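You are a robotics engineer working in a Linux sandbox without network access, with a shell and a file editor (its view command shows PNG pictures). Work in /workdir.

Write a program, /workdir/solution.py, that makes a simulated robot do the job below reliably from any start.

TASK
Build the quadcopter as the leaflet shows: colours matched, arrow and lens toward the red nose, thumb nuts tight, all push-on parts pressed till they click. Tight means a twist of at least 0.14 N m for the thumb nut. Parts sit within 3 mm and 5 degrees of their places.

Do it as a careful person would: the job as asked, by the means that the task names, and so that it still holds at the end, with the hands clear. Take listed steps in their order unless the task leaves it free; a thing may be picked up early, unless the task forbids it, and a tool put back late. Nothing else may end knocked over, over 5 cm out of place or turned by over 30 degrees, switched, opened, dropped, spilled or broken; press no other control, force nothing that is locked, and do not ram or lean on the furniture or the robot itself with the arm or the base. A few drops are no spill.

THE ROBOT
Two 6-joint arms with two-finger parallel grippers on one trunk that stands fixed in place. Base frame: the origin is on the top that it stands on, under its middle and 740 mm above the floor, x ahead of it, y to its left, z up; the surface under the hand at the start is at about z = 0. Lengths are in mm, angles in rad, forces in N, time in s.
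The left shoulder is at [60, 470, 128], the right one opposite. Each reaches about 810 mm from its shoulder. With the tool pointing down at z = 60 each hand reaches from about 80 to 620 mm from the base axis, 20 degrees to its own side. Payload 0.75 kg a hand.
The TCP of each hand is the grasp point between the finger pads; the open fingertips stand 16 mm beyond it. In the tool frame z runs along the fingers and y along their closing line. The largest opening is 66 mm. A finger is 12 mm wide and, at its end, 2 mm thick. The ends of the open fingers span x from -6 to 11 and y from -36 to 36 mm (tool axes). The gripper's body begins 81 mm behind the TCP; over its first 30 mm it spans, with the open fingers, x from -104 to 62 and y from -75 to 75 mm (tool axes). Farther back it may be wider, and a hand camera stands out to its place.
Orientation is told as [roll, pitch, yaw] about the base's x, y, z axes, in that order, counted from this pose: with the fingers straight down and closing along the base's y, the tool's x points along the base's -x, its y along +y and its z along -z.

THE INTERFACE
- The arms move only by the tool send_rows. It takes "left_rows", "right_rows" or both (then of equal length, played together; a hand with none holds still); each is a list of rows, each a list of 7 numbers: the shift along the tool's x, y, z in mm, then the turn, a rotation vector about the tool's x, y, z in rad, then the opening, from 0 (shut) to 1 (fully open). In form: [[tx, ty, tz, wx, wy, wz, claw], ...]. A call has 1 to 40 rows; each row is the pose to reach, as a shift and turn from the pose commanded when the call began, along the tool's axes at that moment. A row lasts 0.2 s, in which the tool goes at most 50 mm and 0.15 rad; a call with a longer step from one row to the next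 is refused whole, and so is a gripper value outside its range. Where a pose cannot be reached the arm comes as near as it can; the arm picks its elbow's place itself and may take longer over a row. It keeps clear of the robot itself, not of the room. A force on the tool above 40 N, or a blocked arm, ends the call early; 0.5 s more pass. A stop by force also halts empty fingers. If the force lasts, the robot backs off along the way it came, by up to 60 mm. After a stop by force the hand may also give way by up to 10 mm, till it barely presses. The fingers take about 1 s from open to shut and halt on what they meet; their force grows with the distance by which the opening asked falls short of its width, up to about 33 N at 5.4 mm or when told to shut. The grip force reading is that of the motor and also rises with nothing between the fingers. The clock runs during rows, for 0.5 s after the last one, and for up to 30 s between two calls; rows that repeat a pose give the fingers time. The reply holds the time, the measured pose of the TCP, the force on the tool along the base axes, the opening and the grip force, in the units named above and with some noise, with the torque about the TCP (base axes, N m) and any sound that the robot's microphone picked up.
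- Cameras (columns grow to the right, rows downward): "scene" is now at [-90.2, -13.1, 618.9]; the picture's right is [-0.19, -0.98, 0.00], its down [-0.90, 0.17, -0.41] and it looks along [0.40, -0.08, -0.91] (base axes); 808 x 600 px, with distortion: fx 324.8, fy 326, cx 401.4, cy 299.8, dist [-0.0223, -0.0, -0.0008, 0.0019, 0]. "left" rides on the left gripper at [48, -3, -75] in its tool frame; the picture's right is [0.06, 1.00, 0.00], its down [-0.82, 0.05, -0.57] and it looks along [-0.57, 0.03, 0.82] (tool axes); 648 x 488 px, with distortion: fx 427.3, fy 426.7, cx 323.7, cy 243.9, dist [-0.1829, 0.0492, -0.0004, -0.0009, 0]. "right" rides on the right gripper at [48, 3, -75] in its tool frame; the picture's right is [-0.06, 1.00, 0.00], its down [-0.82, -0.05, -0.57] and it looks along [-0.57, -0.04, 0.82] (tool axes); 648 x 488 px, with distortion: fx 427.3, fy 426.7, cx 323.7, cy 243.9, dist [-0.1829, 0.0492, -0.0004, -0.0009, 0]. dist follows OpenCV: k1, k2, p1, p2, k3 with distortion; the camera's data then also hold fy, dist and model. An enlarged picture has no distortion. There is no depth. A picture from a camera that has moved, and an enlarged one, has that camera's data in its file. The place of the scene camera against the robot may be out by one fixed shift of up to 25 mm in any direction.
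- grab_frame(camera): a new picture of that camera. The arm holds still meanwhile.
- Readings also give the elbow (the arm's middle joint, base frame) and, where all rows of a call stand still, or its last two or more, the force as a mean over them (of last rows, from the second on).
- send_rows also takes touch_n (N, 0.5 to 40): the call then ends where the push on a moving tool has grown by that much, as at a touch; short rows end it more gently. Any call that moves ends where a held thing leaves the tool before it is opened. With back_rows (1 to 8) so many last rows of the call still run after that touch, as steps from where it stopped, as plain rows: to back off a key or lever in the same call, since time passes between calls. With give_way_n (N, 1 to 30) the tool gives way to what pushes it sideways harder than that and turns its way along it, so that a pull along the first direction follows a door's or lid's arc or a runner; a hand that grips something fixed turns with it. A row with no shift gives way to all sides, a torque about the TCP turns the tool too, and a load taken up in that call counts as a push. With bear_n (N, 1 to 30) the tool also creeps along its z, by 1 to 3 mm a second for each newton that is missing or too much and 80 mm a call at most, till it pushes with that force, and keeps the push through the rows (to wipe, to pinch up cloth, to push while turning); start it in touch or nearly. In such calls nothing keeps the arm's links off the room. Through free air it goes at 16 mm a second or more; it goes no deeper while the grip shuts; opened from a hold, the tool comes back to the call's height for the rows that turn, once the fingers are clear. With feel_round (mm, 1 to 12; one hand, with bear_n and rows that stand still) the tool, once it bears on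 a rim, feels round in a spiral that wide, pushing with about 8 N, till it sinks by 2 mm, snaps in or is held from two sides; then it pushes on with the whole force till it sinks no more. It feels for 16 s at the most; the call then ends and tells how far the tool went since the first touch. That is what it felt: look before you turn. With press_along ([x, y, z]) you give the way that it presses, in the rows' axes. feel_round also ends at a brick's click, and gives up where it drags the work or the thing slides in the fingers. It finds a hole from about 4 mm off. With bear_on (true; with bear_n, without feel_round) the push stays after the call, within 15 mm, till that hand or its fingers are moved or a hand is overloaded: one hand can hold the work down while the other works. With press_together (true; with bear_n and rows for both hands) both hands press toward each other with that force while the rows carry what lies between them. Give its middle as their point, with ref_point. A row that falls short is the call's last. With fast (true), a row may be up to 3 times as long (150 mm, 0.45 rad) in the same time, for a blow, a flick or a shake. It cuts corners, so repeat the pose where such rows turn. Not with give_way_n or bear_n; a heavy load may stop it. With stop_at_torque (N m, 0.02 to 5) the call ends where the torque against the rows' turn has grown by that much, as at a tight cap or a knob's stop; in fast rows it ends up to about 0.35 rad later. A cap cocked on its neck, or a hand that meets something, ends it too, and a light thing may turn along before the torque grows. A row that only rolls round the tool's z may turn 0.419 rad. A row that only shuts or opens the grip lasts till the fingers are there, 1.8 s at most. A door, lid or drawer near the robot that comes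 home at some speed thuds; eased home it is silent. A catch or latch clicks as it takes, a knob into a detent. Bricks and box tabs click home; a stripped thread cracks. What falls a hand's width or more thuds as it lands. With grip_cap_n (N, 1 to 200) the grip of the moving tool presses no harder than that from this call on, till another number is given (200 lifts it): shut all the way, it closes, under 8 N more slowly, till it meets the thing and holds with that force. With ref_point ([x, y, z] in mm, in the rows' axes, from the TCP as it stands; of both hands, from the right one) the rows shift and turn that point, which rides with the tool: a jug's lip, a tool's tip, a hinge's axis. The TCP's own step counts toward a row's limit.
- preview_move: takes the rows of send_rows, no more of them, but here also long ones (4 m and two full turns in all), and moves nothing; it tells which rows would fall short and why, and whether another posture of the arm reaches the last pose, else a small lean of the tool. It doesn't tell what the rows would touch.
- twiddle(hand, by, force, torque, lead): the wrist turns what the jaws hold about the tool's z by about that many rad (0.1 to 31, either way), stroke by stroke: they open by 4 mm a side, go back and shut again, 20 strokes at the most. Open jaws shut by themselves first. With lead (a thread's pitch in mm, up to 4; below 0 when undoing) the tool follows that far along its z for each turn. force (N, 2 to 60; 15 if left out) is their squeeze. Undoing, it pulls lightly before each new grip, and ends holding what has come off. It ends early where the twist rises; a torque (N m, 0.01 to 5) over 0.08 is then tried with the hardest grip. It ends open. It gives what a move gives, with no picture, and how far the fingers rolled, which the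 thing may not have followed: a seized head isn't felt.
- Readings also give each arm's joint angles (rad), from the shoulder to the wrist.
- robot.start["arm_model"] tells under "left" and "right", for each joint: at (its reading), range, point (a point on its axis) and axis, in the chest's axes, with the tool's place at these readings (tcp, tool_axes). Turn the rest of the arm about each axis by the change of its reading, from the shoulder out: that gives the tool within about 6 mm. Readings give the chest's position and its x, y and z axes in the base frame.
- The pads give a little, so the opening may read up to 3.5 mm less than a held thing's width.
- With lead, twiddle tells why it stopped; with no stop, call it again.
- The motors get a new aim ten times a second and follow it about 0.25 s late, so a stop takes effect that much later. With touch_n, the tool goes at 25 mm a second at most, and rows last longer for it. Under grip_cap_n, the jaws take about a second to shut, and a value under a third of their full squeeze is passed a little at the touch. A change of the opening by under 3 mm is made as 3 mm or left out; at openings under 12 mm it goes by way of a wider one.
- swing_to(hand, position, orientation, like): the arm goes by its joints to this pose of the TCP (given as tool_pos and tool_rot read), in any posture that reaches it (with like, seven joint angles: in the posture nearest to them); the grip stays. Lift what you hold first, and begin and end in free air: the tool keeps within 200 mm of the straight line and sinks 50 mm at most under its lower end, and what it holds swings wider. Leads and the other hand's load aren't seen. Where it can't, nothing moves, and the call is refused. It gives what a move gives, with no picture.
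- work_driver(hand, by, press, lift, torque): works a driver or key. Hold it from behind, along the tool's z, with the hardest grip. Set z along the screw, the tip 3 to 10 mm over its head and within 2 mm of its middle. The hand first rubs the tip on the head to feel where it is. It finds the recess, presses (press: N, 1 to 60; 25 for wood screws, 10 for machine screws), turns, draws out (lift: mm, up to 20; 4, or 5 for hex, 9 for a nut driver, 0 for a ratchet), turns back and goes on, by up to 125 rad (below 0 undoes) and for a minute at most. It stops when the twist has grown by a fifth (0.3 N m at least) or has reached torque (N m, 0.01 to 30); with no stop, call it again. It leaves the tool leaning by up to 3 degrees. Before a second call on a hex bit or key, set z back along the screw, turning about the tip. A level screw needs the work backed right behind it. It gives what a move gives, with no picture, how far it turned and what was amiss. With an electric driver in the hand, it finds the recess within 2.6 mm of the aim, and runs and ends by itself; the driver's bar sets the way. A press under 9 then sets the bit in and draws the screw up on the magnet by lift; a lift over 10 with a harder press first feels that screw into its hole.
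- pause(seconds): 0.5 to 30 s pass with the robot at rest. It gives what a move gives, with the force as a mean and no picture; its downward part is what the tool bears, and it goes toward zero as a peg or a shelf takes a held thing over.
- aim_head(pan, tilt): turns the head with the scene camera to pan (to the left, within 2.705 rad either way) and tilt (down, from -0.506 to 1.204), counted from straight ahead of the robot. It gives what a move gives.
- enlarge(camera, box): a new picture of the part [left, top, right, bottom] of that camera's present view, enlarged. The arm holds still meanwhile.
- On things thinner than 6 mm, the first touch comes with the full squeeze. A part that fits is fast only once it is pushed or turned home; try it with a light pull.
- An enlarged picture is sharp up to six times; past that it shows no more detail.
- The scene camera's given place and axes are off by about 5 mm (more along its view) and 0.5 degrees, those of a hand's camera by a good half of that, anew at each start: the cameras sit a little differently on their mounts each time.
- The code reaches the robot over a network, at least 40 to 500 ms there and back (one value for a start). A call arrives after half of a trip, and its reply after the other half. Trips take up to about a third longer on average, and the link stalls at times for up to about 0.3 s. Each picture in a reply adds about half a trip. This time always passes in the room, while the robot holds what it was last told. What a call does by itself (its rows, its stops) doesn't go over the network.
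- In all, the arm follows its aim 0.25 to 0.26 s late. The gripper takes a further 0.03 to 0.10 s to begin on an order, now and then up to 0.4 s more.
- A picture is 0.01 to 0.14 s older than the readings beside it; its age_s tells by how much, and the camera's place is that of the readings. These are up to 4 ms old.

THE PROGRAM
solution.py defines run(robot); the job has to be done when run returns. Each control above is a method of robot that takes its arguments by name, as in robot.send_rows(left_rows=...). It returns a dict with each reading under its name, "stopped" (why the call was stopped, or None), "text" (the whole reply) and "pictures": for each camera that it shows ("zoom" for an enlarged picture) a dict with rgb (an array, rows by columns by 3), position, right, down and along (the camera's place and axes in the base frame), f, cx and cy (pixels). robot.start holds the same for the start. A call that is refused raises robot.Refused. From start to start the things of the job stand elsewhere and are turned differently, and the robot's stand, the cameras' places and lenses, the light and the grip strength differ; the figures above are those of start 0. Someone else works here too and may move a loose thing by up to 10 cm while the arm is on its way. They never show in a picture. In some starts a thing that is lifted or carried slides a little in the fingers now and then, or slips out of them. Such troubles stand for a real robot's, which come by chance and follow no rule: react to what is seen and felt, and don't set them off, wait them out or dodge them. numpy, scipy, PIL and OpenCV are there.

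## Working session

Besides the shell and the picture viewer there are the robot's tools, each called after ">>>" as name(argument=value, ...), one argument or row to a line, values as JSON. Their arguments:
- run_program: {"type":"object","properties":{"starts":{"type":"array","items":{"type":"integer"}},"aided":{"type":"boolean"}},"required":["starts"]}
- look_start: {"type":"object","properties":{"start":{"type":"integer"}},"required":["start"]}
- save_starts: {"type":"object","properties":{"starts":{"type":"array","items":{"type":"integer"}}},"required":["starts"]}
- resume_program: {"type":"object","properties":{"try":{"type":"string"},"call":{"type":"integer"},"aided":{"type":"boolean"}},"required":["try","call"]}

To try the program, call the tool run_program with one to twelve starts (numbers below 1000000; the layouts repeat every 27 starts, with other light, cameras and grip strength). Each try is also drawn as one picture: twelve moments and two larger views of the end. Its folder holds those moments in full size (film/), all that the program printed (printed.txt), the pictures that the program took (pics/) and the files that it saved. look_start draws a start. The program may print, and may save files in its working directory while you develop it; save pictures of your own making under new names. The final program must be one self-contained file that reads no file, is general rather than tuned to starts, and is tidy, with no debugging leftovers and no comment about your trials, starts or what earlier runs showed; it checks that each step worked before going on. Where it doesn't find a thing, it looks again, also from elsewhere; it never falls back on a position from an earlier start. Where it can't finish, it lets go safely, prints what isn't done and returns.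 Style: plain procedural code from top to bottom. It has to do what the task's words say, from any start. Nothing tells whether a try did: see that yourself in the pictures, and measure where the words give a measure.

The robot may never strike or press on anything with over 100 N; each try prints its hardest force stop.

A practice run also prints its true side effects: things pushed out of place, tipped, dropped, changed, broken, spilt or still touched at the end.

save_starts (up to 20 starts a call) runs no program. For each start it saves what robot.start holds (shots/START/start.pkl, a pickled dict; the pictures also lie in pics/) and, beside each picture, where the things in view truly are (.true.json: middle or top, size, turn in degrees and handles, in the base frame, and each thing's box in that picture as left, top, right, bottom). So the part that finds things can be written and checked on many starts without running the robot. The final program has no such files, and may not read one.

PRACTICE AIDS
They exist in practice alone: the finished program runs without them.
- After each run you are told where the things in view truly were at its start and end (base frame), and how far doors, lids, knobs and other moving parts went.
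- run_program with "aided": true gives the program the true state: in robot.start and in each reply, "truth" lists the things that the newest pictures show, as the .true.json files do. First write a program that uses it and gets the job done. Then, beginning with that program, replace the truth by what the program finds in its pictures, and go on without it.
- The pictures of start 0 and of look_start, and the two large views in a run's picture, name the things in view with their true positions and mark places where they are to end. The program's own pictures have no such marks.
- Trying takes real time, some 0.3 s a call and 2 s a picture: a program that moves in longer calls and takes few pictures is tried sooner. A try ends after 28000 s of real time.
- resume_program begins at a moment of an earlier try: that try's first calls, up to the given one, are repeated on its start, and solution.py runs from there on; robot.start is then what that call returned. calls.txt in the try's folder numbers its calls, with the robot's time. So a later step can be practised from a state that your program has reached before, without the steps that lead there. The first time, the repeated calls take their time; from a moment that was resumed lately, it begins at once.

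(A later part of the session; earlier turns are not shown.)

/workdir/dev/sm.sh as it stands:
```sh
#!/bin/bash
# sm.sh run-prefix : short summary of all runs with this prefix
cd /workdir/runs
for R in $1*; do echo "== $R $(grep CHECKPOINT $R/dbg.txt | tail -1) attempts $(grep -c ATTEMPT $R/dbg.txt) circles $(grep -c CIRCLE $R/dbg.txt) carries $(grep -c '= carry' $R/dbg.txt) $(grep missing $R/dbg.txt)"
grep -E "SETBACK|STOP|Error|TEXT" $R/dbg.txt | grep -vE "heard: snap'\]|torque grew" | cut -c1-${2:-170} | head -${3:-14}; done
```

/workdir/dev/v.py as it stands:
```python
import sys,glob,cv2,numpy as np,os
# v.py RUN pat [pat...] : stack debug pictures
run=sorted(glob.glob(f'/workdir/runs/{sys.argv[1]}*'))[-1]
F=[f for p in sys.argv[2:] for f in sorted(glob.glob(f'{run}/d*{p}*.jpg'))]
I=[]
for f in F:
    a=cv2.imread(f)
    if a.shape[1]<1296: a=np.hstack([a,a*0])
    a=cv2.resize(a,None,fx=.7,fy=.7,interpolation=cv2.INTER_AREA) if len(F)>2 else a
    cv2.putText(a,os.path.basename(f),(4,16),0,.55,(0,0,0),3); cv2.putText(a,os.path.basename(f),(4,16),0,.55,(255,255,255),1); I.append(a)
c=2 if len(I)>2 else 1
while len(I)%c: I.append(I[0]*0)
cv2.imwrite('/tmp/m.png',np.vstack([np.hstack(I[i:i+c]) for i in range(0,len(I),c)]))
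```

>>> run_program(
  starts=[8,9,10,11,12,13,14,15],
)

```text
start 8: the program ran to its end; ended at 2534 s after 1159 calls; force stops 0; side effects: none; picture: runs/043_start8/film.png
truly, at the start (base frame, mm): drone body middle [189.0, 25.0, 15.0], turned -93.0 degrees; motor arm middle [177.0, 257.0, 19.0], turned 84.0 degrees; motor arm middle [199.0, 407.0, 19.0], turned 98.0 degrees; motor arm middle [455.0, 222.0, 19.0], turned 50.0 degrees; motor arm middle [269.0, 420.0, 19.0], turned 99.0 degrees; top deck middle [525.0, 410.0, 7.0], turned -6.0 degrees; flight controller middle [474.0, 112.0, 7.0], turned -173.0 degrees; canopy middle [465.0, -127.0, 12.0], turned 131.0 degrees; battery pack middle [425.0, -448.0, 13.0], turned 92.0 degrees; drone camera middle [279.0, -310.0, 11.0], turned 38.0 degrees; propeller middle [425.0, -37.0, 9.0], turned 130.0 degrees; propeller middle [309.0, -218.0, 9.0], turned 119.0 degrees; propeller middle [398.0, -322.0, 9.0], turned -50.0 degrees; thumb nut middle [587.0, -278.0, 7.0], turned 103.0 degrees; thumb nut middle [333.0, -52.0, 7.0], turned 107.0 degrees; thumb nut middle [445.0, -201.0, 7.0], turned -175.0 degrees
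truly, at the end (base frame, mm): drone body middle [189.0, 18.0, 15.0], turned -93.0 degrees; motor arm middle [261.0, -42.0, 22.0], turned -46.0 degrees; motor arm middle [266.0, 71.0, 22.0], turned 42.0 degrees; motor arm middle [151.0, 76.0, 22.0], turned 134.0 degrees; motor arm middle [147.0, -37.0, 22.0], turned -137.0 degrees; top deck middle [224.0, 16.0, 24.0], turned -93.0 degrees; flight controller middle [474.0, 112.0, 7.0], turned -173.0 degrees; canopy middle [465.0, -127.0, 12.0], turned 131.0 degrees; battery pack middle [425.0, -448.0, 13.0], turned 92.0 degrees; propeller middle [425.0, -37.0, 9.0], turned 130.0 degrees; propeller middle [309.0, -218.0, 9.0], turned 119.0 degrees; propeller middle [398.0, -322.0, 9.0], turned -50.0 degrees; thumb nut middle [241.0, 49.0, 27.0], turned 117.0 degrees
nut: the nut is not where it was
nut: the nut is not where it was
nut: the nut is nowhere to be seen
nut: the nut is nowhere to be seen
nut: the nut is nowhere to be seen
nut: the nut is nowhere to be seen
nut: the nut is nowhere to be seen
nut: the nut is nowhere to be seen
nut: the nut is nowhere to be seen
nut: the left arm's move was cut short
nut: the nut is nowhere to be seen
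Not done: nut, controller, canopy, battery, camera, antenna, propeller, propeller, propeller, propeller

start 9: the program ran to its end; ended at 1366 s after 884 calls; force stops 0; side effects: none; picture: runs/043_start9/film.png
truly, at the start (base frame, mm): drone body middle [332.0, 91.0, 15.0], turned -95.0 degrees; motor arm middle [316.0, 237.0, 19.0], turned 104.0 degrees; top deck middle [424.0, 288.0, 7.0], turned -161.0 degrees; flight controller middle [373.0, -32.0, 7.0], turned 170.0 degrees; battery pack middle [346.0, -321.0, 13.0], turned 126.0 degrees; drone camera middle [305.0, -104.0, 11.0], turned -120.0 degrees; propeller middle [427.0, -115.0, 9.0], turned -101.0 degrees; propeller middle [283.0, -422.0, 9.0], turned 77.0 degrees; propeller middle [493.0, -244.0, 9.0], turned -95.0 degrees; thumb nut middle [469.0, 95.0, 7.0], turned 38.0 degrees; thumb nut middle [452.0, -275.0, 7.0], turned 158.0 degrees; thumb nut middle [394.0, -267.0, 7.0], turned -12.0 degrees; quadcopter leaflet middle [614.0, 49.0, 133.0], turned -91.0 degrees
truly, at the end (base frame, mm): drone body middle [254.0, 16.0, 15.0], turned 109.0 degrees; motor arm middle [311.0, -26.0, 22.0], turned -28.0 degrees; motor arm middle [202.0, -61.0, 22.0], turned -118.0 degrees; motor arm middle [166.0, 46.0, 22.0], turned 153.0 degrees; motor arm middle [274.0, 82.0, 22.0], turned 62.0 degrees; top deck middle [221.0, 5.0, 24.0], turned 109.0 degrees; flight controller middle [396.0, 157.0, 7.0], turned -45.0 degrees; canopy middle [519.0, -396.0, 12.0], turned -75.0 degrees; battery pack middle [346.0, -321.0, 13.0], turned 126.0 degrees; propeller middle [493.0, -244.0, 9.0], turned -95.0 degrees; thumb nut middle [259.0, 54.0, 27.0], turned 67.0 degrees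; thumb nut middle [452.0, -275.0, 7.0], turned 158.0 degrees; thumb nut middle [217.0, -33.0, 27.0], turned -119.0 degrees
nut: the left arm's move was cut short
nut: the left arm's move was cut short
nut: the left arm's move was cut short
nut: the left arm's move was cut short
nut: the right arm's move was cut short
nut: the right arm's move was cut short
nut: the right arm's move was cut short
nut: the right arm's move was cut short
nut: the left arm's move was cut short
Not done: nut, controller, canopy, battery, camera, antenna, propeller, propeller, propeller, propeller

start 10: the program ran to its end; ended at 836 s after 499 calls; force stops 0; side effects: none; picture: runs/043_start10/film.png
truly, at the start (base frame, mm): drone body middle [294.0, -59.0, 15.0], turned -9.0 degrees; motor arm middle [222.0, 131.0, 19.0], turned 109.0 degrees; motor arm middle [228.0, 254.0, 19.0], turned 115.0 degrees; motor arm middle [399.0, 94.0, 19.0], turned 101.0 degrees; motor arm middle [319.0, 315.0, 19.0], turned 110.0 degrees; top deck middle [455.0, 350.0, 7.0], turned -151.0 degrees; flight controller middle [48.0, -228.0, 7.0], turned 27.0 degrees; canopy middle [349.0, -578.0, 12.0], turned 22.0 degrees; battery pack middle [445.0, -190.0, 13.0], turned 7.0 degrees; drone camera middle [132.0, -312.0, 11.0], turned 47.0 degrees; propeller middle [414.0, -86.0, 9.0], turned -155.0 degrees; propeller middle [485.0, -339.0, 9.0], turned -107.0 degrees; propeller middle [504.0, 46.0, 9.0], turned -89.0 degrees; propeller middle [219.0, -470.0, 9.0], turned 143.0 degrees; quadcopter leaflet middle [642.0, -45.0, 133.0], turned -92.0 degrees
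truly, at the end (base frame, mm): drone body middle [250.0, 13.0, 15.0], turned 89.0 degrees; motor arm middle [177.0, 73.0, 22.0], turned 134.0 degrees; motor arm middle [174.0, -42.0, 22.0], turned -136.0 degrees; motor arm middle [289.0, -45.0, 22.0], turned -46.0 degrees; motor arm middle [292.0, 70.0, 22.0], turned 44.0 degrees; top deck middle [349.0, 459.0, 7.0], turned 90.0 degrees; flight controller middle [48.0, -228.0, 7.0], turned 27.0 degrees; canopy middle [349.0, -578.0, 12.0], turned 22.0 degrees; battery pack middle [445.0, -190.0, 13.0], turned 7.0 degrees; drone camera middle [132.0, -312.0, 11.0], turned 47.0 degrees; propeller middle [414.0, -86.0, 9.0], turned -155.0 degrees; propeller middle [485.0, -339.0, 9.0], turned -107.0 degrees; propeller middle [504.0, 46.0, 9.0], turned -89.0 degrees; propeller middle [219.0, -470.0, 9.0], turned 143.0 degrees; thumb nut middle [299.0, -438.0, 7.0], turned -125.0 degrees
deck: the drone is not where it was
deck: the deck lies otherwise than it did
deck: the deck lies otherwise than it did
deck: the drone is not where it was
deck: the deck lies otherwise than it did
deck: the deck lies otherwise than it did
deck: the drone is not where it was
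deck: the drone is not where it was
deck: the drone is not where it was
Not done: deck, nut, nut, nut, nut, controller, canopy, battery, camera, antenna, propeller, propeller, propeller, propeller

start 11: the program ran to its end; ended at 2869 s after 1602 calls; force stops 0; side effects: none; picture: runs/043_start11/film.png
truly, at the start (base frame, mm): drone body middle [330.0, 53.0, 15.0], turned -8.0 degrees; motor arm middle [252.0, 207.0, 19.0], turned 61.0 degrees; motor arm middle [261.0, 336.0, 19.0], turned 89.0 degrees; motor arm middle [321.0, 246.0, 19.0], turned 88.0 degrees; motor arm middle [308.0, 373.0, 19.0], turned 93.0 degrees; top deck middle [489.0, 295.0, 7.0], turned 94.0 degrees; flight controller middle [415.0, -397.0, 7.0], turned 18.0 degrees; canopy middle [326.0, -61.0, 12.0], turned -101.0 degrees; battery pack middle [408.0, -108.0, 13.0], turned -49.0 degrees; drone camera middle [217.0, -98.0, 11.0], turned -17.0 degrees; propeller middle [288.0, -185.0, 9.0], turned 176.0 degrees; propeller middle [405.0, -287.0, 9.0], turned 45.0 degrees; propeller middle [547.0, -335.0, 9.0], turned -55.0 degrees; propeller middle [491.0, -454.0, 9.0], turned 61.0 degrees; thumb nut middle [40.0, -250.0, 7.0], turned 123.0 degrees; thumb nut middle [305.0, -235.0, 7.0], turned -11.0 degrees
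truly, at the end (base frame, mm): drone body middle [237.0, -3.0, 15.0], turned 105.0 degrees; motor arm middle [151.0, 34.0, 22.0], turned 149.0 degrees; motor arm middle [262.0, 61.0, 22.0], turned 57.0 degrees; motor arm middle [290.0, -49.0, 22.0], turned -31.0 degrees; motor arm middle [178.0, -76.0, 22.0], turned -123.0 degrees; top deck middle [203.0, -12.0, 24.0], turned 104.0 degrees; canopy middle [220.0, -7.0, 33.0], turned -166.0 degrees; battery pack middle [172.0, -20.0, 34.0], turned -76.0 degrees; drone camera middle [269.0, 5.0, 32.0], turned 105.0 degrees; antenna middle [138.0, -28.0, 44.0], turned -166.0 degrees; propeller middle [126.0, 49.0, 45.0], turned -151.0 degrees; propeller middle [162.0, -100.0, 45.0], turned -33.0 degrees; propeller middle [315.0, -63.0, 45.0], turned 150.0 degrees; propeller middle [278.0, 86.0, 45.0], turned 88.0 degrees; thumb nut middle [244.0, 34.0, 27.0], turned 85.0 degrees; thumb nut middle [261.0, -32.0, 27.0], turned -136.0 degrees
nut: the nut is not where it was
nut: the nut is not where it was
antenna: the antenna is not made out in the fingers
The quadcopter is built.

start 12: the program ran to its end; ended at 1750 s after 1227 calls; force stops 0; side effects: none; picture: runs/043_start12/film.png
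truly, at the start (base frame, mm): drone body middle [298.0, -19.0, 15.0], turned -4.0 degrees; motor arm middle [231.0, 262.0, 19.0], turned 76.0 degrees; motor arm middle [261.0, 378.0, 19.0], turned 95.0 degrees; motor arm middle [342.0, 220.0, 19.0], turned 108.0 degrees; motor arm middle [348.0, 383.0, 19.0], turned 83.0 degrees; top deck middle [481.0, 304.0, 7.0], turned -84.0 degrees; flight controller middle [270.0, 177.0, 7.0], turned 121.0 degrees; canopy middle [450.0, -213.0, 12.0], turned -56.0 degrees; battery pack middle [158.0, -308.0, 13.0], turned 179.0 degrees; drone camera middle [281.0, -277.0, 11.0], turned 120.0 degrees; antenna middle [297.0, 482.0, 8.0], turned 162.0 degrees; propeller middle [418.0, 14.0, 9.0], turned -106.0 degrees; propeller middle [415.0, -367.0, 9.0], turned 177.0 degrees; propeller middle [321.0, -147.0, 9.0], turned -49.0 degrees; propeller middle [510.0, -373.0, 9.0], turned 66.0 degrees; thumb nut middle [161.0, -365.0, 7.0], turned 23.0 degrees
truly, at the end (base frame, mm): drone body middle [211.0, 5.0, 15.0], turned -177.0 degrees; motor arm middle [267.0, 47.0, 22.0], turned 46.0 degrees; motor arm middle [272.0, -67.0, 22.0], turned -43.0 degrees; motor arm middle [160.0, -73.0, 22.0], turned -130.0 degrees; motor arm middle [152.0, 41.0, 22.0], turned 138.0 degrees; top deck middle [213.0, -30.0, 24.0], turned -177.0 degrees; flight controller middle [213.0, -13.0, 28.0], turned -177.0 degrees; canopy middle [213.0, -13.0, 33.0], turned 2.0 degrees; battery pack middle [215.0, -63.0, 34.0], turned -177.0 degrees; drone camera middle [210.0, 38.0, 32.0], turned -177.0 degrees; antenna middle [297.0, 482.0, 8.0], turned 162.0 degrees; propeller middle [418.0, 14.0, 9.0], turned -106.0 degrees; propeller middle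 [415.0, -367.0, 9.0], turned 177.0 degrees; propeller middle [245.0, -183.0, 9.0], turned 179.0 degrees; propeller middle [510.0, -373.0, 9.0], turned 66.0 degrees; thumb nut middle [244.0, 23.0, 27.0], turned -137.0 degrees
deck: the deck is not where it was
deck: the deck is not where it was
deck: the deck does not go onto its seat
nut: the right arm's move was cut short
antenna: no way is found to move the antenna
antenna: no way is found to move the antenna
antenna: no way is found to move the antenna
antenna: no way is found to move the antenna
antenna: no way is found to move the antenna
antenna: no way is found to move the antenna
antenna: no way is found to move the antenna
antenna: no way is found to move the antenna
antenna: no way is found to move the antenna
Not done: antenna, propeller, propeller, propeller, propeller

start 13: the program ran to its end; ended at 1964 s after 1300 calls; force stops 0; side effects: none; picture: runs/043_start13/film.png
truly, at the start (base frame, mm): drone body middle [148.0, -54.0, 15.0], turned 143.0 degrees; motor arm middle [196.0, 131.0, 19.0], turned 76.0 degrees; motor arm middle [164.0, 293.0, 19.0], turned 99.0 degrees; motor arm middle [300.0, 155.0, 19.0], turned 86.0 degrees; motor arm middle [216.0, 247.0, 19.0], turned 88.0 degrees; top deck middle [438.0, 162.0, 7.0], turned 40.0 degrees; flight controller middle [430.0, 9.0, 7.0], turned 19.0 degrees; canopy middle [371.0, -164.0, 12.0], turned -56.0 degrees; battery pack middle [516.0, -478.0, 13.0], turned 41.0 degrees; drone camera middle [298.0, -397.0, 11.0], turned 116.0 degrees; antenna middle [313.0, 335.0, 8.0], turned -38.0 degrees; propeller middle [385.0, -282.0, 9.0], turned 7.0 degrees; propeller middle [407.0, -377.0, 9.0], turned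 167.0 degrees; propeller middle [364.0, 2.0, 9.0], turned 111.0 degrees; thumb nut middle [317.0, -459.0, 7.0], turned -59.0 degrees; thumb nut middle [254.0, -301.0, 7.0], turned -90.0 degrees
truly, at the end (base frame, mm): drone body middle [229.0, -47.0, 15.0], turned 1.0 degrees; motor arm middle [284.0, 29.0, 22.0], turned 49.0 degrees; motor arm middle [171.0, 27.0, 22.0], turned 135.0 degrees; motor arm middle [174.0, -89.0, 22.0], turned -132.0 degrees; motor arm middle [288.0, -85.0, 22.0], turned -41.0 degrees; top deck middle [228.0, -12.0, 24.0], turned 1.0 degrees; canopy middle [229.0, -30.0, 33.0], turned 1.0 degrees; battery pack middle [228.0, 20.0, 34.0], turned 1.0 degrees; drone camera middle [230.0, -80.0, 32.0], turned 1.0 degrees; antenna middle [227.0, 55.0, 44.0], turned 91.0 degrees; propeller middle [154.0, -110.0, 45.0], turned -12.0 degrees; propeller middle [309.0, -104.0, 45.0], turned -41.0 degrees; propeller middle [303.0, 51.0, 45.0], turned 49.0 degrees; propeller middle [150.0, 47.0, 45.0], turned -44.0 degrees; thumb nut middle [195.0, -65.0, 27.0], turned -148.0 degrees; thumb nut middle [194.0, 3.0, 27.0], turned 165.0 degrees
deck: the deck is not where it was
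deck: the deck is not where it was
The quadcopter is built.

start 14: the program ran to its end; ended at 648 s after 493 calls; force stops 0; side effects: none; picture: runs/043_start14/film.png
truly, at the start (base frame, mm): drone body middle [304.0, -41.0, 15.0], turned 10.0 degrees; motor arm middle [167.0, 207.0, 19.0], turned 99.0 degrees; motor arm middle [168.0, 342.0, 19.0], turned 53.0 degrees; motor arm middle [326.0, 216.0, 19.0], turned 117.0 degrees; motor arm middle [270.0, 377.0, 19.0], turned 88.0 degrees; top deck middle [389.0, 378.0, 7.0], turned -8.0 degrees; flight controller middle [154.0, 124.0, 7.0], turned -131.0 degrees; canopy middle [135.0, 31.0, 12.0], turned 179.0 degrees; battery pack middle [144.0, -222.0, 13.0], turned -87.0 degrees; drone camera middle [487.0, -179.0, 11.0], turned 125.0 degrees; antenna middle [281.0, 454.0, 8.0], turned 98.0 degrees; propeller middle [146.0, -87.0, 9.0], turned -113.0 degrees; propeller middle [272.0, -244.0, 9.0], turned 33.0 degrees; propeller middle [445.0, -5.0, 9.0], turned -141.0 degrees; propeller middle [647.0, -303.0, 9.0], turned 49.0 degrees; thumb nut middle [488.0, 151.0, 7.0], turned 155.0 degrees
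truly, at the end (base frame, mm): drone body middle [218.0, -36.0, 15.0], turned -6.0 degrees; motor arm middle [157.0, -70.0, 22.0], turned -141.0 degrees; motor arm middle [169.0, 44.0, 22.0], turned 129.0 degrees; motor arm middle [283.0, 32.0, 22.0], turned 38.0 degrees; motor arm middle [270.0, -81.0, 22.0], turned -50.0 degrees; top deck middle [350.0, 479.0, 14.0], turned 90.0 degrees; flight controller middle [265.0, 159.0, 7.0], turned 90.0 degrees; canopy middle [385.0, -137.0, 12.0], turned -180.0 degrees; battery pack middle [144.0, -222.0, 13.0], turned -87.0 degrees; drone camera middle [487.0, -179.0, 11.0], turned 125.0 degrees; antenna middle [283.0, 454.0, 8.0], turned 17.0 degrees; propeller middle [426.0, 220.0, 9.0], turned -135.0 degrees; propeller middle [272.0, -244.0, 9.0], turned 33.0 degrees; propeller middle [445.0, -5.0, 9.0], turned -141.0 degrees; propeller middle [647.0, -303.0, 9.0], turned 49.0 degrees; thumb nut middle [488.0, 151.0, 7.0], turned 155.0 degrees
deck: the drone is not where it was
deck: the deck lies otherwise than it did
deck: the deck is not where it was
deck: the deck is not where it was
deck: the deck is not where it was
deck: the deck is not where it was
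deck: the deck is not where it was
deck: the deck is not where it was
deck: the deck is not where it was
Not done: deck, nut, nut, nut, nut, controller, canopy, battery, camera, antenna, propeller, propeller, propeller, propeller

start 15: the program ran to its end; ended at 1276 s after 911 calls; force stops 0; side effects: none; picture: runs/043_start15/film.png
truly, at the start (base frame, mm): drone body middle [131.0, -94.0, 15.0], turned -109.0 degrees; motor arm middle [202.0, 263.0, 19.0], turned 126.0 degrees; motor arm middle [220.0, 380.0, 19.0], turned 71.0 degrees; motor arm middle [293.0, 241.0, 19.0], turned 101.0 degrees; motor arm middle [295.0, 400.0, 19.0], turned 86.0 degrees; top deck middle [460.0, 356.0, 7.0], turned -168.0 degrees; flight controller middle [256.0, 52.0, 7.0], turned 178.0 degrees; canopy middle [415.0, -113.0, 12.0], turned -41.0 degrees; battery pack middle [184.0, 13.0, 13.0], turned 128.0 degrees; drone camera middle [268.0, -105.0, 11.0], turned 64.0 degrees; propeller middle [402.0, 1.0, 9.0], turned -180.0 degrees; propeller middle [322.0, -500.0, 9.0], turned -165.0 degrees; propeller middle [337.0, 117.0, 9.0], turned 30.0 degrees; propeller middle [262.0, -442.0, 9.0], turned -163.0 degrees; thumb nut middle [296.0, -205.0, 7.0], turned -8.0 degrees; thumb nut middle [257.0, -273.0, 7.0], turned 63.0 degrees
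truly, at the end (base frame, mm): drone body middle [250.0, -32.0, 15.0], turned 82.0 degrees; motor arm middle [282.0, -94.0, 22.0], turned -53.0 degrees; motor arm middle [168.0, -78.0, 22.0], turned -143.0 degrees; motor arm middle [184.0, 34.0, 22.0], turned 127.0 degrees; motor arm middle [297.0, 18.0, 22.0], turned 36.0 degrees; top deck middle [215.0, -27.0, 24.0], turned 82.0 degrees; flight controller middle [192.0, -157.0, 7.0], turned 90.0 degrees; canopy middle [415.0, -113.0, 12.0], turned -41.0 degrees; battery pack middle [114.0, -218.0, 13.0], turned 91.0 degrees; drone camera middle [371.0, -194.0, 11.0], turned 91.0 degrees; antenna middle [130.0, 59.0, 8.0], turned 102.0 degrees; propeller middle [402.0, 1.0, 9.0], turned -180.0 degrees; propeller middle [322.0, -500.0, 9.0], turned -165.0 degrees; propeller middle [337.0, 117.0, 9.0], turned 30.0 degrees; propeller middle [262.0, -442.0, 9.0], turned -163.0 degrees; thumb nut middle [194.0, -59.0, 27.0], turned 46.0 degrees
nut: no way is found to move the antenna
nut: no way is found to move the antenna
nut: no way is found to move the antenna
nut: no way is found to move the antenna
nut: no way is found to move the antenna
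nut: no way is found to move the antenna
nut: no way is found to move the antenna
nut: no way is found to move the antenna
nut: no way is found to move the antenna
Not done: nut, controller, canopy, battery, camera, antenna, propeller, propeller, propeller, propeller
```

```bash
/workdir/dev/sm.sh 043
```

```text
== 043_start10 [480] CHECKPOINT setback cpu 52 real 375 attempts 5 circles 1 carries 2 [30] missing []
[315] SETBACK deck None the drone is not where it was
[334] SETBACK deck None the deck lies otherwise than it did
[339] SETBACK deck None the deck lies otherwise than it did
[360] SETBACK deck None the drone is not where it was
[378] SETBACK deck None the deck lies otherwise than it did
[383] SETBACK deck None the deck lies otherwise than it did
[405] SETBACK deck None the drone is not where it was
[443] SETBACK deck None the drone is not where it was
[480] SETBACK deck None the drone is not where it was
== 043_start11 [1601] CHECKPOINT propeller3 cpu 102 real 1426 attempts 22 circles 5 carries 5 [30] missing []
[416] SETBACK nut 0 the nut is not where it was
[421] SETBACK nut 0 the nut is not where it was
[1360] SETBACK antenna None the antenna is not made out in the fingers
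== 043_start12 [1226] CHECKPOINT setback cpu 88 real 955 attempts 21 circles 10 carries 2 [30] missing []
[317] SETBACK deck None the deck is not where it was
[323] SETBACK deck None the deck is not where it was
[447] SETBACK deck None the deck does not go onto its seat
[913] send_rows TEXT None ["right hand out of reach, approached as far as the arm can: row 1 (row 1: the arm would meet the robot's body; short by 9.0 mm and 0.017 rad)"]
[913] SETBACK nut 3 the right arm's move was cut short
[1224] SETBACK antenna None no way is found to move the antenna
[1226] SETBACK antenna None no way is found to move the antenna
[1226] SETBACK antenna None no way is found to move the antenna
[1226] SETBACK antenna None no way is found to move the antenna
[1226] SETBACK antenna None no way is found to move the antenna
[1226] SETBACK antenna None no way is found to move the antenna
[1226] SETBACK antenna None no way is found to move the antenna
[1226] SETBACK antenna None no way is found to move the antenna
[1226] SETBACK antenna None no way is found to move the antenna
== 043_start13 [1299] CHECKPOINT propeller3 cpu 87 real 1039 attempts 18 circles 0 carries 4 [28] missing []
[253] SETBACK deck None the deck is not where it was
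[258] SETBACK deck None the deck is not where it was
== 043_start14 [492] CHECKPOINT setback cpu 45 real 312 attempts 6 circles 2 carries 4 [30] missing ['antenna']
[439] SETBACK deck None the drone is not where it was
[457] SETBACK deck None the deck lies otherwise than it did
[462] SETBACK deck None the deck is not where it was
[467] SETBACK deck None the deck is not where it was
[472] SETBACK deck None the deck is not where it was
[477] SETBACK deck None the deck is not where it was
[482] SETBACK deck None the deck is not where it was
[487] SETBACK deck None the deck is not where it was
[492] SETBACK deck None the deck is not where it was
== 043_start15 [910] CHECKPOINT setback cpu 60 real 704 attempts 8 circles 0 carries 4 [30] missing []
[908] SETBACK nut 3 no way is found to move the antenna
[910] SETBACK nut 3 no way is found to move the antenna
[910] SETBACK nut 3 no way is found to move the antenna
[910] SETBACK nut 3 no way is found to move the antenna
[910] SETBACK nut 3 no way is found to move the antenna
[910] SETBACK nut 3 no way is found to move the antenna
[910] SETBACK nut 3 no way is found to move the antenna
[910] SETBACK nut 3 no way is found to move the antenna
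[910] SETBACK nut 3 no way is found to move the antenna
== 043_start8 [1157] CHECKPOINT setback cpu 106 real 1016 attempts 9 circles 1 carries 0 [30] missing []
[295] SETBACK nut 0 the nut is not where it was
[300] SETBACK nut 0 the nut is not where it was
[834] SETBACK nut 3 the nut is nowhere to be seen
[876] SETBACK nut 3 the nut is nowhere to be seen
[918] SETBACK nut 3 the nut is nowhere to be seen
[960] SETBACK nut 3 the nut is nowhere to be seen
[1002] SETBACK nut 3 the nut is nowhere to be seen
[1044] SETBACK nut 3 the nut is nowhere to be seen
[1086] SETBACK nut 3 the nut is nowhere to be seen
[1115] send_rows TEXT None ['left hand out of reach, approached as far as the arm can: row 6 (row 6: joint 6 at its end (1 is at the shoulder); short by 14.0 mm and 0.035
[1115] SETBACK nut 3 the left arm's move was cut short
[1157] SETBACK nut 3 the nut is nowhere to be seen
== 043_start9 [882] CHECKPOINT setback cpu 71 real 717 attempts 8 circles 0 carries 11 [30] missing []
[865] send_rows TEXT stopped in row 3 (left hand): the arm was blocked; the commanded pose is now the measured one ["left hand out of reach, approached as far as the arm 
[865]    STOP left [93.1, 51.0, 151.8] [0.042, -0.785, 0.736] [-0.5, -9.0, 2.2] [1.696, 0.639, 0.0, 1.066, -0.503, 2.053, 2.356] rows 6
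[865] SETBACK nut 3 the left arm's move was cut short
[867] send_rows TEXT None ["left hand out of reach, approached as far as the arm can: row 17 (row 17: the arm would meet the robot's body; short by 5.0 mm and 0.017 rad)"
[867] SETBACK nut 3 the left arm's move was cut short
[869] send_rows TEXT None ["left hand out of reach, approached as far as the arm can: row 18 (row 18: the arm would meet the robot's body; short by 15.0 mm and 0.035 rad)
[869] SETBACK nut 3 the left arm's move was cut short
[870] send_rows TEXT None ["left hand out of reach, approached as far as the arm can: row 1 (row 1: the arm would meet the robot's body; short by 11.0 mm and 0.087 rad)",
[870] SETBACK nut 3 the left arm's move was cut short
[871] send_rows TEXT None ['the left forearm leant on something, up to 11 N']
[874] send_rows TEXT None ["right hand out of reach, approached as far as the arm can: row 13 (row 13: the arm would meet the robot's body; short by 42.0 mm and 0.087 rad
[874] SETBACK nut 3 the right arm's move was cut short
[876] send_rows TEXT None ["right hand out of reach, approached as far as the arm can: row 19 (row 19: the arm would meet the robot's body; short by 40.0 mm and 0.07 rad)
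[876] SETBACK nut 3 the right arm's move was cut short
```

```bash
cd /workdir/runs/043_start10; sed -n '/fetch deck/,/^\[360\] SETB/p' dbg.txt | cut -c1-150 | head -36;  cd /workdir/dev;  python v.py 043_start10 0315 0334 0339 0360 0443; ls ../runs/043_start10 | grep -E "^(d03[0-6]|s0)" | tr '\n' ' '
```

```text
[294] ===== fetch deck None 0.0 left lean 0.0 [458.03 352.5    7.01]
[298]   match deck [(0.32, 118)]
[298]   observe deck 0.73 [-0.31  0.43  0.5  -0.27 -0.27 -0.11]
[302]   observe deck 0.71 [-0.12  0.07  0.47 -0.23 -0.01 -0.16]
[305] closed 34.5 32.9 [-0.25 -0.38 -0.2   0.16  0.2   0.11]
[308] grip deck q 0.6 1 change [0.12 0.04 0.08 0.01 0.86 0.05] open 34.5
[311] grip deck q 0.63 1 change [ 0.02 -0.   -0.1   0.27 -0.21 -0.  ] open 34.5
[311]   observe body 0.7 [-0.22 -0.16  0.07  0.4   0.06  0.45]
[311] seat moved [-0.16 -0.2   0.06  0.1   0.02  0.29]
[315] grip deck q 0.69 1 change [-0.07 -0.01  0.06  0.1  -0.23  0.01] open 34.5
[315]   observe body 0.0 [ 0.  0.  0.  0. -0.  0.]
[315]   match body [(0.0, 3)]
[315]   observe body 0.03 [-1.36 -1.12 -0.04  0.01  0.   -0.48]
[315] SETBACK deck None the drone is not where it was
[315] CHECKPOINT setback cpu 33 real 246
[321]   match body [(0.38, -1)]
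[325] grip deck q 0.54 1 change [ 0.1   0.06 -0.04 -0.29  0.53 -0.09] open 34.5
[334]   match deck [(0.17, 0), (0.19, 179)]
[334] SETBACK deck None the deck lies otherwise than it did
[334] CHECKPOINT setback cpu 35 real 263
[336] ===== fetch deck None 0.0 left lean 0.0 [385.69 478.28   7.01]
[339]   match deck [(0.34, 0), (0.24, 179)]
[339] SETBACK deck None the deck lies otherwise than it did
[339] CHECKPOINT setback cpu 36 real 266
[341] ===== fetch deck None 0.0 left lean 0.0 [350.84 478.76   7.03]
[344]   match deck [(0.31, 0), (0.2, 179)]
[344]   observe deck 0.76 [ 0.1  -0.22  0.53 -0.47  0.33  0.02]
[348]   observe deck 0.73 [-0.43  0.03  0.38 -0.37 -0.18  0.1 ]
[351] closed 34.5 33.3 [ 0.17  1.5   0.22 -0.01  0.03  0.5 ]
[354] grip deck q 0.57 1 change [ 0.17  0.09  0.1   0.06  0.19 -0.06] open 34.5
[356] grip deck q 0.66 1 change [-0.04 -0.03 -0.04  0.09 -0.2   0.06] open 34.5
[356]   observe body 0.72 [-0.3   0.59  0.2   0.2   0.02  0.26]
[356] seat moved [-0.22  0.55  0.11  0.1   0.02  0.19]
[360] grip deck q 0.68 1 change [-0.05 -0.01  0.08  0.11 -0.12 -0.  ] open 34.5
[360]   observe body 0.0 [ 0.  0.  0. -0.  0. -0.]
[360]   match body [(0.0, 0)]
d0302_look2.jpg d0308_held.jpg d0311_seat.jpg d0321_lookout.jpg d0334_down.jpg d0339_look1.jpg d0344_look1.jpg d0348_look2.jpg d0354_held.jpg d0356_seat.jpg d0366_lookout.jpg s0315_nodrone.pkl s0360_nodrone.pkl s0405_nodrone.pkl s0443_nodrone.pkl s0480_nodrone.pkl 
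```

```bash
cd /workdir/dev; wc -l *.py | tail -40; cat mk.sh sm.sh lg.sh; cat x20.py dbg.py
```

```text
    12 stats.py
    30 sv1.py
    11 sv2.py
    14 t1.py
    13 t2.py
    13 t3.py
    13 v.py
    32 x0.py
    18 x1.py
    90 x10.py
    32 x10b.py
    77 x11.py
    19 x11b.py
    70 x12.py
    12 x12b.py
    87 x13.py
    29 x13b.py
    79 x14.py
    21 x14b.py
    76 x15.py
    18 x15b.py
    70 x16.py
    12 x16b.py
    79 x17.py
    21 x17b.py
    47 x2.py
    11 x20.py
    14 x21.py
    28 x22.py
    21 x3.py
    18 x4.py
    47 x5.py
    20 x6.py
    66 x7.py
    81 x8.py
    23 x8b.py
    62 x9.py
     4 x9b.py
    58 xlib.py
  4309 total
#!/bin/bash
# dev build: mk.sh main.py [resume checkpoint]
cd /workdir/dev
cat a_geo.py b_solid.py c_colour.py c_see.py d_kin.py e_parts.py f_find.py g_map.py h_world.py i_move.py j_plan.py k_act.py $(ls l_*.py m_*.py 2>/dev/null) dbg.py > ../solution.py
echo "RESUME = '$2'" >> ../solution.py
cat $1 >> ../solution.py
cat >> ../solution.py <<'E2'
_run = run
def run(robot):
    try: _run(robot)
    except Exception as e:
        import traceback; say(traceback.format_exc()); print('EXCEPTION', repr(e)[:200])
E2
python -m py_compile ../solution.py && rm -rf ../__pycache__
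#!/bin/bash
# sm.sh run-prefix : short summary of all runs with this prefix
cd /workdir/runs
for R in $1*; do echo "== $R $(grep CHECKPOINT $R/dbg.txt | tail -1) attempts $(grep -c ATTEMPT $R/dbg.txt) circles $(grep -c CIRCLE $R/dbg.txt) carries $(grep -c '= carry' $R/dbg.txt) $(grep missing $R/dbg.txt)"
grep -E "SETBACK|STOP|Error|TEXT" $R/dbg.txt | grep -vE "heard: snap'\]|torque grew" | cut -c1-${2:-170} | head -${3:-14}; done
#!/bin/bash
# lg.sh [run-prefix] : summary of a run's log
cd /workdir/runs; R=$(ls -d ${1:-[0-9]}* | tail -1); echo $R
grep -E "${PAT:-=====|SETBACK|ATTEMPT|CHECK |STOP|Trace|Error|site|missing}" $R/dbg.txt | cut -c1-${2:-190}
grep CHECKPOINT $R/dbg.txt | tail -1
grep -A40 Traceback $R/dbg.txt | tail -14
def run(robot):
    robot = Proxy(robot)
    if RESUME:
        w = restore(robot, RESUME)
        if 'setback' in RESUME:
            try: recover(w)
            except Setback as e: say('SETBACK in first recover', e); recover(w)
    else:
        w = new_world(robot)
    build(w)
    finish(w)
import pickle, time, os
np.set_printoptions(precision=2, suppress=True, linewidth=200)
DBG = dict(calls=0, n=0, f=None, t0=time.time())
def say(*a):
    if DBG['f'] is None: DBG['f'] = open('dbg.txt', 'w')
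    print(f"[{DBG['calls']}]", *[np.round(x, 2) if isinstance(x, (float, np.floating)) else x for x in a], file=DBG['f'], flush=True)
class Proxy:
    def __init__(s, r): s.r = r; s.start = r.start; s.Refused = r.Refused
    def __getattr__(s, name):
        f = getattr(s.r, name)
        def call(**k):
            DBG['calls'] += 1
            out = f(**k)
            if out.get('truth'): DBG['truth'] = out['truth']
            if name not in ('grab_frame', 'enlarge'):
                import re
                odd = [l for l in out['text'].split('\n') if not re.match(r'(time|stops so far|left_|right_|chest|head pan|truth|every row|left joints allow|right joints allow)', l) and l.strip()]
                if odd or out['stopped']: say(name, 'TEXT', out['stopped'], odd)
                if out['stopped'] and 'torque' not in out['stopped'] and 'twist' not in out['stopped']:
                    h = 'left' if 'left_rows' in k else 'right'
                    say('   STOP', h, out[h + '_tool_pos'], out[h + '_tool_rot'], out[h + '_wrist_force'], out[h + '_joint angles'], 'rows', len(k.get(h + '_rows', [])))
            return out
        return call
def dbg_reply(w, hand, reply, expected):
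    if DBG.get('verbose'):
        say('   ', hand[0], 'tip', apply(true_tool(w, hand), TIP), 'dq', (joint_reading(w, hand) - expected) * 1000, 'F', reply[hand + '_wrist_force'], 'T', reply[hand + '_ft_torque'], 'open', reply[hand + '_opening'], reply[hand + '_grasp_force'])
def dbg_pic(shot, tag, things=()):
    ims = []
    for pic in shot['pics']:
        I = np.ascontiguousarray(np.clip(pic['rgb'], 0, 255).astype(np.uint8)[:, :, ::-1])
        V = inv(shot['camera'])
        for k, (solids, T) in enumerate(things):
            r = outline(pic, solids, V @ T, [(s, V @ t) for j, (s, t) in enumerate(things) if j != k] + [(shot['jaws'], V @ shot['tool'])], 7)
            for q in to_pixels(pic, r['rays']): cv2.circle(I, (int(round(q[0] * 4)), int(round(q[1] * 4))), 4, ((255, 255, 0), (255, 0, 255), (0, 255, 255))[k % 3], -1, cv2.LINE_AA, 2)
        ims.append(cv2.resize(I, (648, 488), interpolation=cv2.INTER_AREA))
    cv2.imwrite(f"d{DBG['calls']:04d}_{tag}.jpg", np.hstack(ims), [cv2.IMWRITE_JPEG_QUALITY, 85])
def checkpoint(w, tag):
    say('CHECKPOINT', tag, 'cpu', round(time.process_time()), 'real', round(time.time() - DBG['t0']))
    pickle.dump((DBG['calls'], {k: ({a: b for a, b in v.items() if a not in ('pictures', 'truth')} if k == 'reply' else v) for k, v in w.items() if k not in ('robot', 'lens')}), open(f"ck{DBG['calls']:04d}_{tag}.pkl", 'wb'))
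def restore(robot, path):
    DBG['calls'], w = pickle.load(open(path, 'rb')); w['robot'] = robot
    w['lens'] = {h: picture(robot.r.grab_frame(camera=h)['pictures'][h]) for h in HANDS}; DBG['calls'] += 2
    return w
def deg(step): return np.r_[step[:3], np.degrees(step[3:])]
def dump(w, shot, tag):
    s = dict(shot, pics=[dict(p, rgb=p['rgb'].astype(np.uint8)) for p in shot['pics']])
    pickle.dump((s, {k: v for k, v in w.items() if k not in ('robot', 'lens', 'reply')}), open(f"s{DBG['calls']:04d}_{tag}.pkl", 'wb'))
```

```bash
cd /workdir/dev; cat a_geo.py b_solid.py c_colour.py
```

```text
"""Builds the quadcopter of the leaflet with two arms, guided by the hand cameras.

Poses are 4 x 4 matrices, lengths are in mm. Every part is modelled as a few convex solids whose
outlines are fitted to the pictures; the same fits teach how far the arms lie off their readings.
"""
import cv2
import numpy as np
from scipy.ndimage import gaussian_filter1d
from scipy.spatial import ConvexHull
from scipy.spatial.transform import Rotation

PI = np.pi
UP = np.array([0.0, 0.0, 1.0])
HANDS = ("left", "right")
inv = np.linalg.inv
norm = np.linalg.norm


# ---------------------------------------------------------------- poses

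def shift(x, y=0.0, z=0.0):
    pose = np.eye(4)
    pose[:3, 3] = x if np.ndim(x) else (x, y, z)
    return pose


def turn(x, y=0.0, z=0.0):
    pose = np.eye(4)
    pose[:3, :3] = cv2.Rodrigues(np.array(x if np.ndim(x) else (x, y, z), float))[0]
    return pose


def turn_of(pose):
    return Rotation.from_matrix(pose[:3, :3]).as_rotvec()


def apply(pose, points):
    return np.asarray(points, float) @ pose[:3, :3].T + pose[:3, 3]


def nudged(pose, step):
    """The pose shifted by step[:3] and turned about its own origin by step[3:], in base axes."""
    out = turn(step[3:]) @ pose
    out[:3, 3] = pose[:3, 3] + step[:3]
    return out


def gap(pose, goal):
    """The step that nudges pose into goal."""
    return np.r_[goal[:3, 3] - pose[:3, 3], turn_of(goal @ inv(pose))]


def yaw_of(pose):
    return np.arctan2(pose[1, 0] - pose[0, 1], pose[0, 0] + pose[1, 1])


def wrapped(angle, period=2 * PI):
    return (angle + period / 2) % period - period / 2


def unit(vectors):
    return vectors / np.maximum(norm(vectors, axis=-1, keepdims=True), 1e-9)


# ---------------------------------------------------------------- shapes

def solid(points, colour):
    """A convex solid: its corners, face planes and edges (two ends and two face normals each)."""
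    points = np.array(points, float)
    hull = ConvexHull(points)
    planes, face = np.unique(np.round(hull.equations, 4) + 0.0, axis=0, return_inverse=True)
    edges = [np.r_[points[tri[k - 1]], points[tri[k - 2]], hull.equations[i, :3], hull.equations[j, :3]]
             for i, tri in enumerate(hull.simplices) for k, j in enumerate(hull.neighbors[i])
             if j > i and face[i] != face[j]]
    middle = (points.min(0) + points.max(0)) / 2
    return dict(points=points, planes=planes, edges=np.array(edges), colour=colour,
                middle=middle, radius=norm(points - middle, axis=1).max())


def depth_in(solids, points):
    """How deep the deepest of the points lies in the solids; negative: about how far outside."""
    return max(-(points @ s["planes"][:, :3].T + s["planes"][:, 3]).max(1).min() for s in solids)


def block(x0, x1, y0, y1, z0, z1, bevel=0.0):
    low, high = np.array([x0, y0, z0], float), np.array([x1, y1, z1], float)
    signs = np.array([(i, j, k) for i in (-1, 1) for j in (-1, 1) for k in (-1, 1)])
    return np.vstack([(low + high) / 2 + signs * ((high - low) / 2 - bevel * (1 - axis)) for axis in np.eye(3)])


def lathe(profile, x=0.0, y=0.0, sides=20):
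    angles = np.arange(sides) * 2 * PI / sides
    return np.array([(x + r * np.cos(a), y + r * np.sin(a), z) for r, z in profile for a in angles])


def drum(r, z0, z1, x=0.0, y=0.0, bevel=0.0):
    return lathe([(r - bevel, z0), (r, z0 + bevel), (r, z1 - bevel), (r - bevel, z1)], x, y)


def slab(corners, z0, z1):
    return np.array([(x, s * y, z) for x, y in corners for s in (-1, 1) for z in (z0, z1)])


# ---------------------------------------------------------------- colours

MAT_RGB = np.array([126.0, 150.0, 123.0])
# hue and its tolerance (degrees), range of saturation, range of brightness
HUES = dict(orange=(-33, 20, 0.11, 1, 25, 300), red=(-2, 15, 0.15, 1, 25, 300), yellow=(-70, 22, 0.11, 1, 40, 300),
            purple=(64, 30, 0.07, 1, 20, 300), blue=(122, 25, 0.10, 1, 20, 300), green=(-146, 25, 0.15, 1, 20, 300),
            mat=(-130, 32, 0.045, 0.16, 45, 300), black=(0, 999, -1, 0.12, -50, 78), grey=(0, 75, -1, 0.12, 60, 300),
            white=(0, 999, -1, 0.07, 150, 300))
DARK = ["black", "finger"]


def ramp(value, width):
    return np.clip(0.5 + value / width, 0, 1)


def likeness(rgb, colour):
    """How well (0 to 1) white-balanced pixels match a named colour."""
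    hue, tolerance, sat_low, sat_high, dim, bright = HUES[colour]
    total = rgb.sum(-1)
    u, v = (rgb[..., 0] - rgb[..., 1]) / (total + 30), (rgb[..., 2] - rgb[..., 1]) / (total + 30)
    sat = np.hypot(u, v)
    like = ramp(tolerance - np.abs(wrapped(np.degrees(np.arctan2(v, u)) - hue, 360)), 12)
    if colour == "grey":
        like = ramp(u + v + 0.06, 0.05)
    return (like * ramp(sat - sat_low, 0.04) * ramp(sat_high - sat, 0.04)
            * ramp(total / 3 - dim, 24) * ramp(bright - total / 3, 24))


def white_balance(rgb):
    """Gains that bring the mat in a picture to its usual colour."""
    pixels = rgb[::4, ::4].reshape(-1, 3)
    red, green, blue = pixels.T
    mat = pixels[(green > 60) & (green > 1.03 * red) & (green < 1.45 * red) & (green > 1.07 * blue) & (green < 1.6 * blue)]
    return (MAT_RGB / np.median(mat, 0) if len(mat) > 200 else np.ones(3)).astype(np.float32)
```

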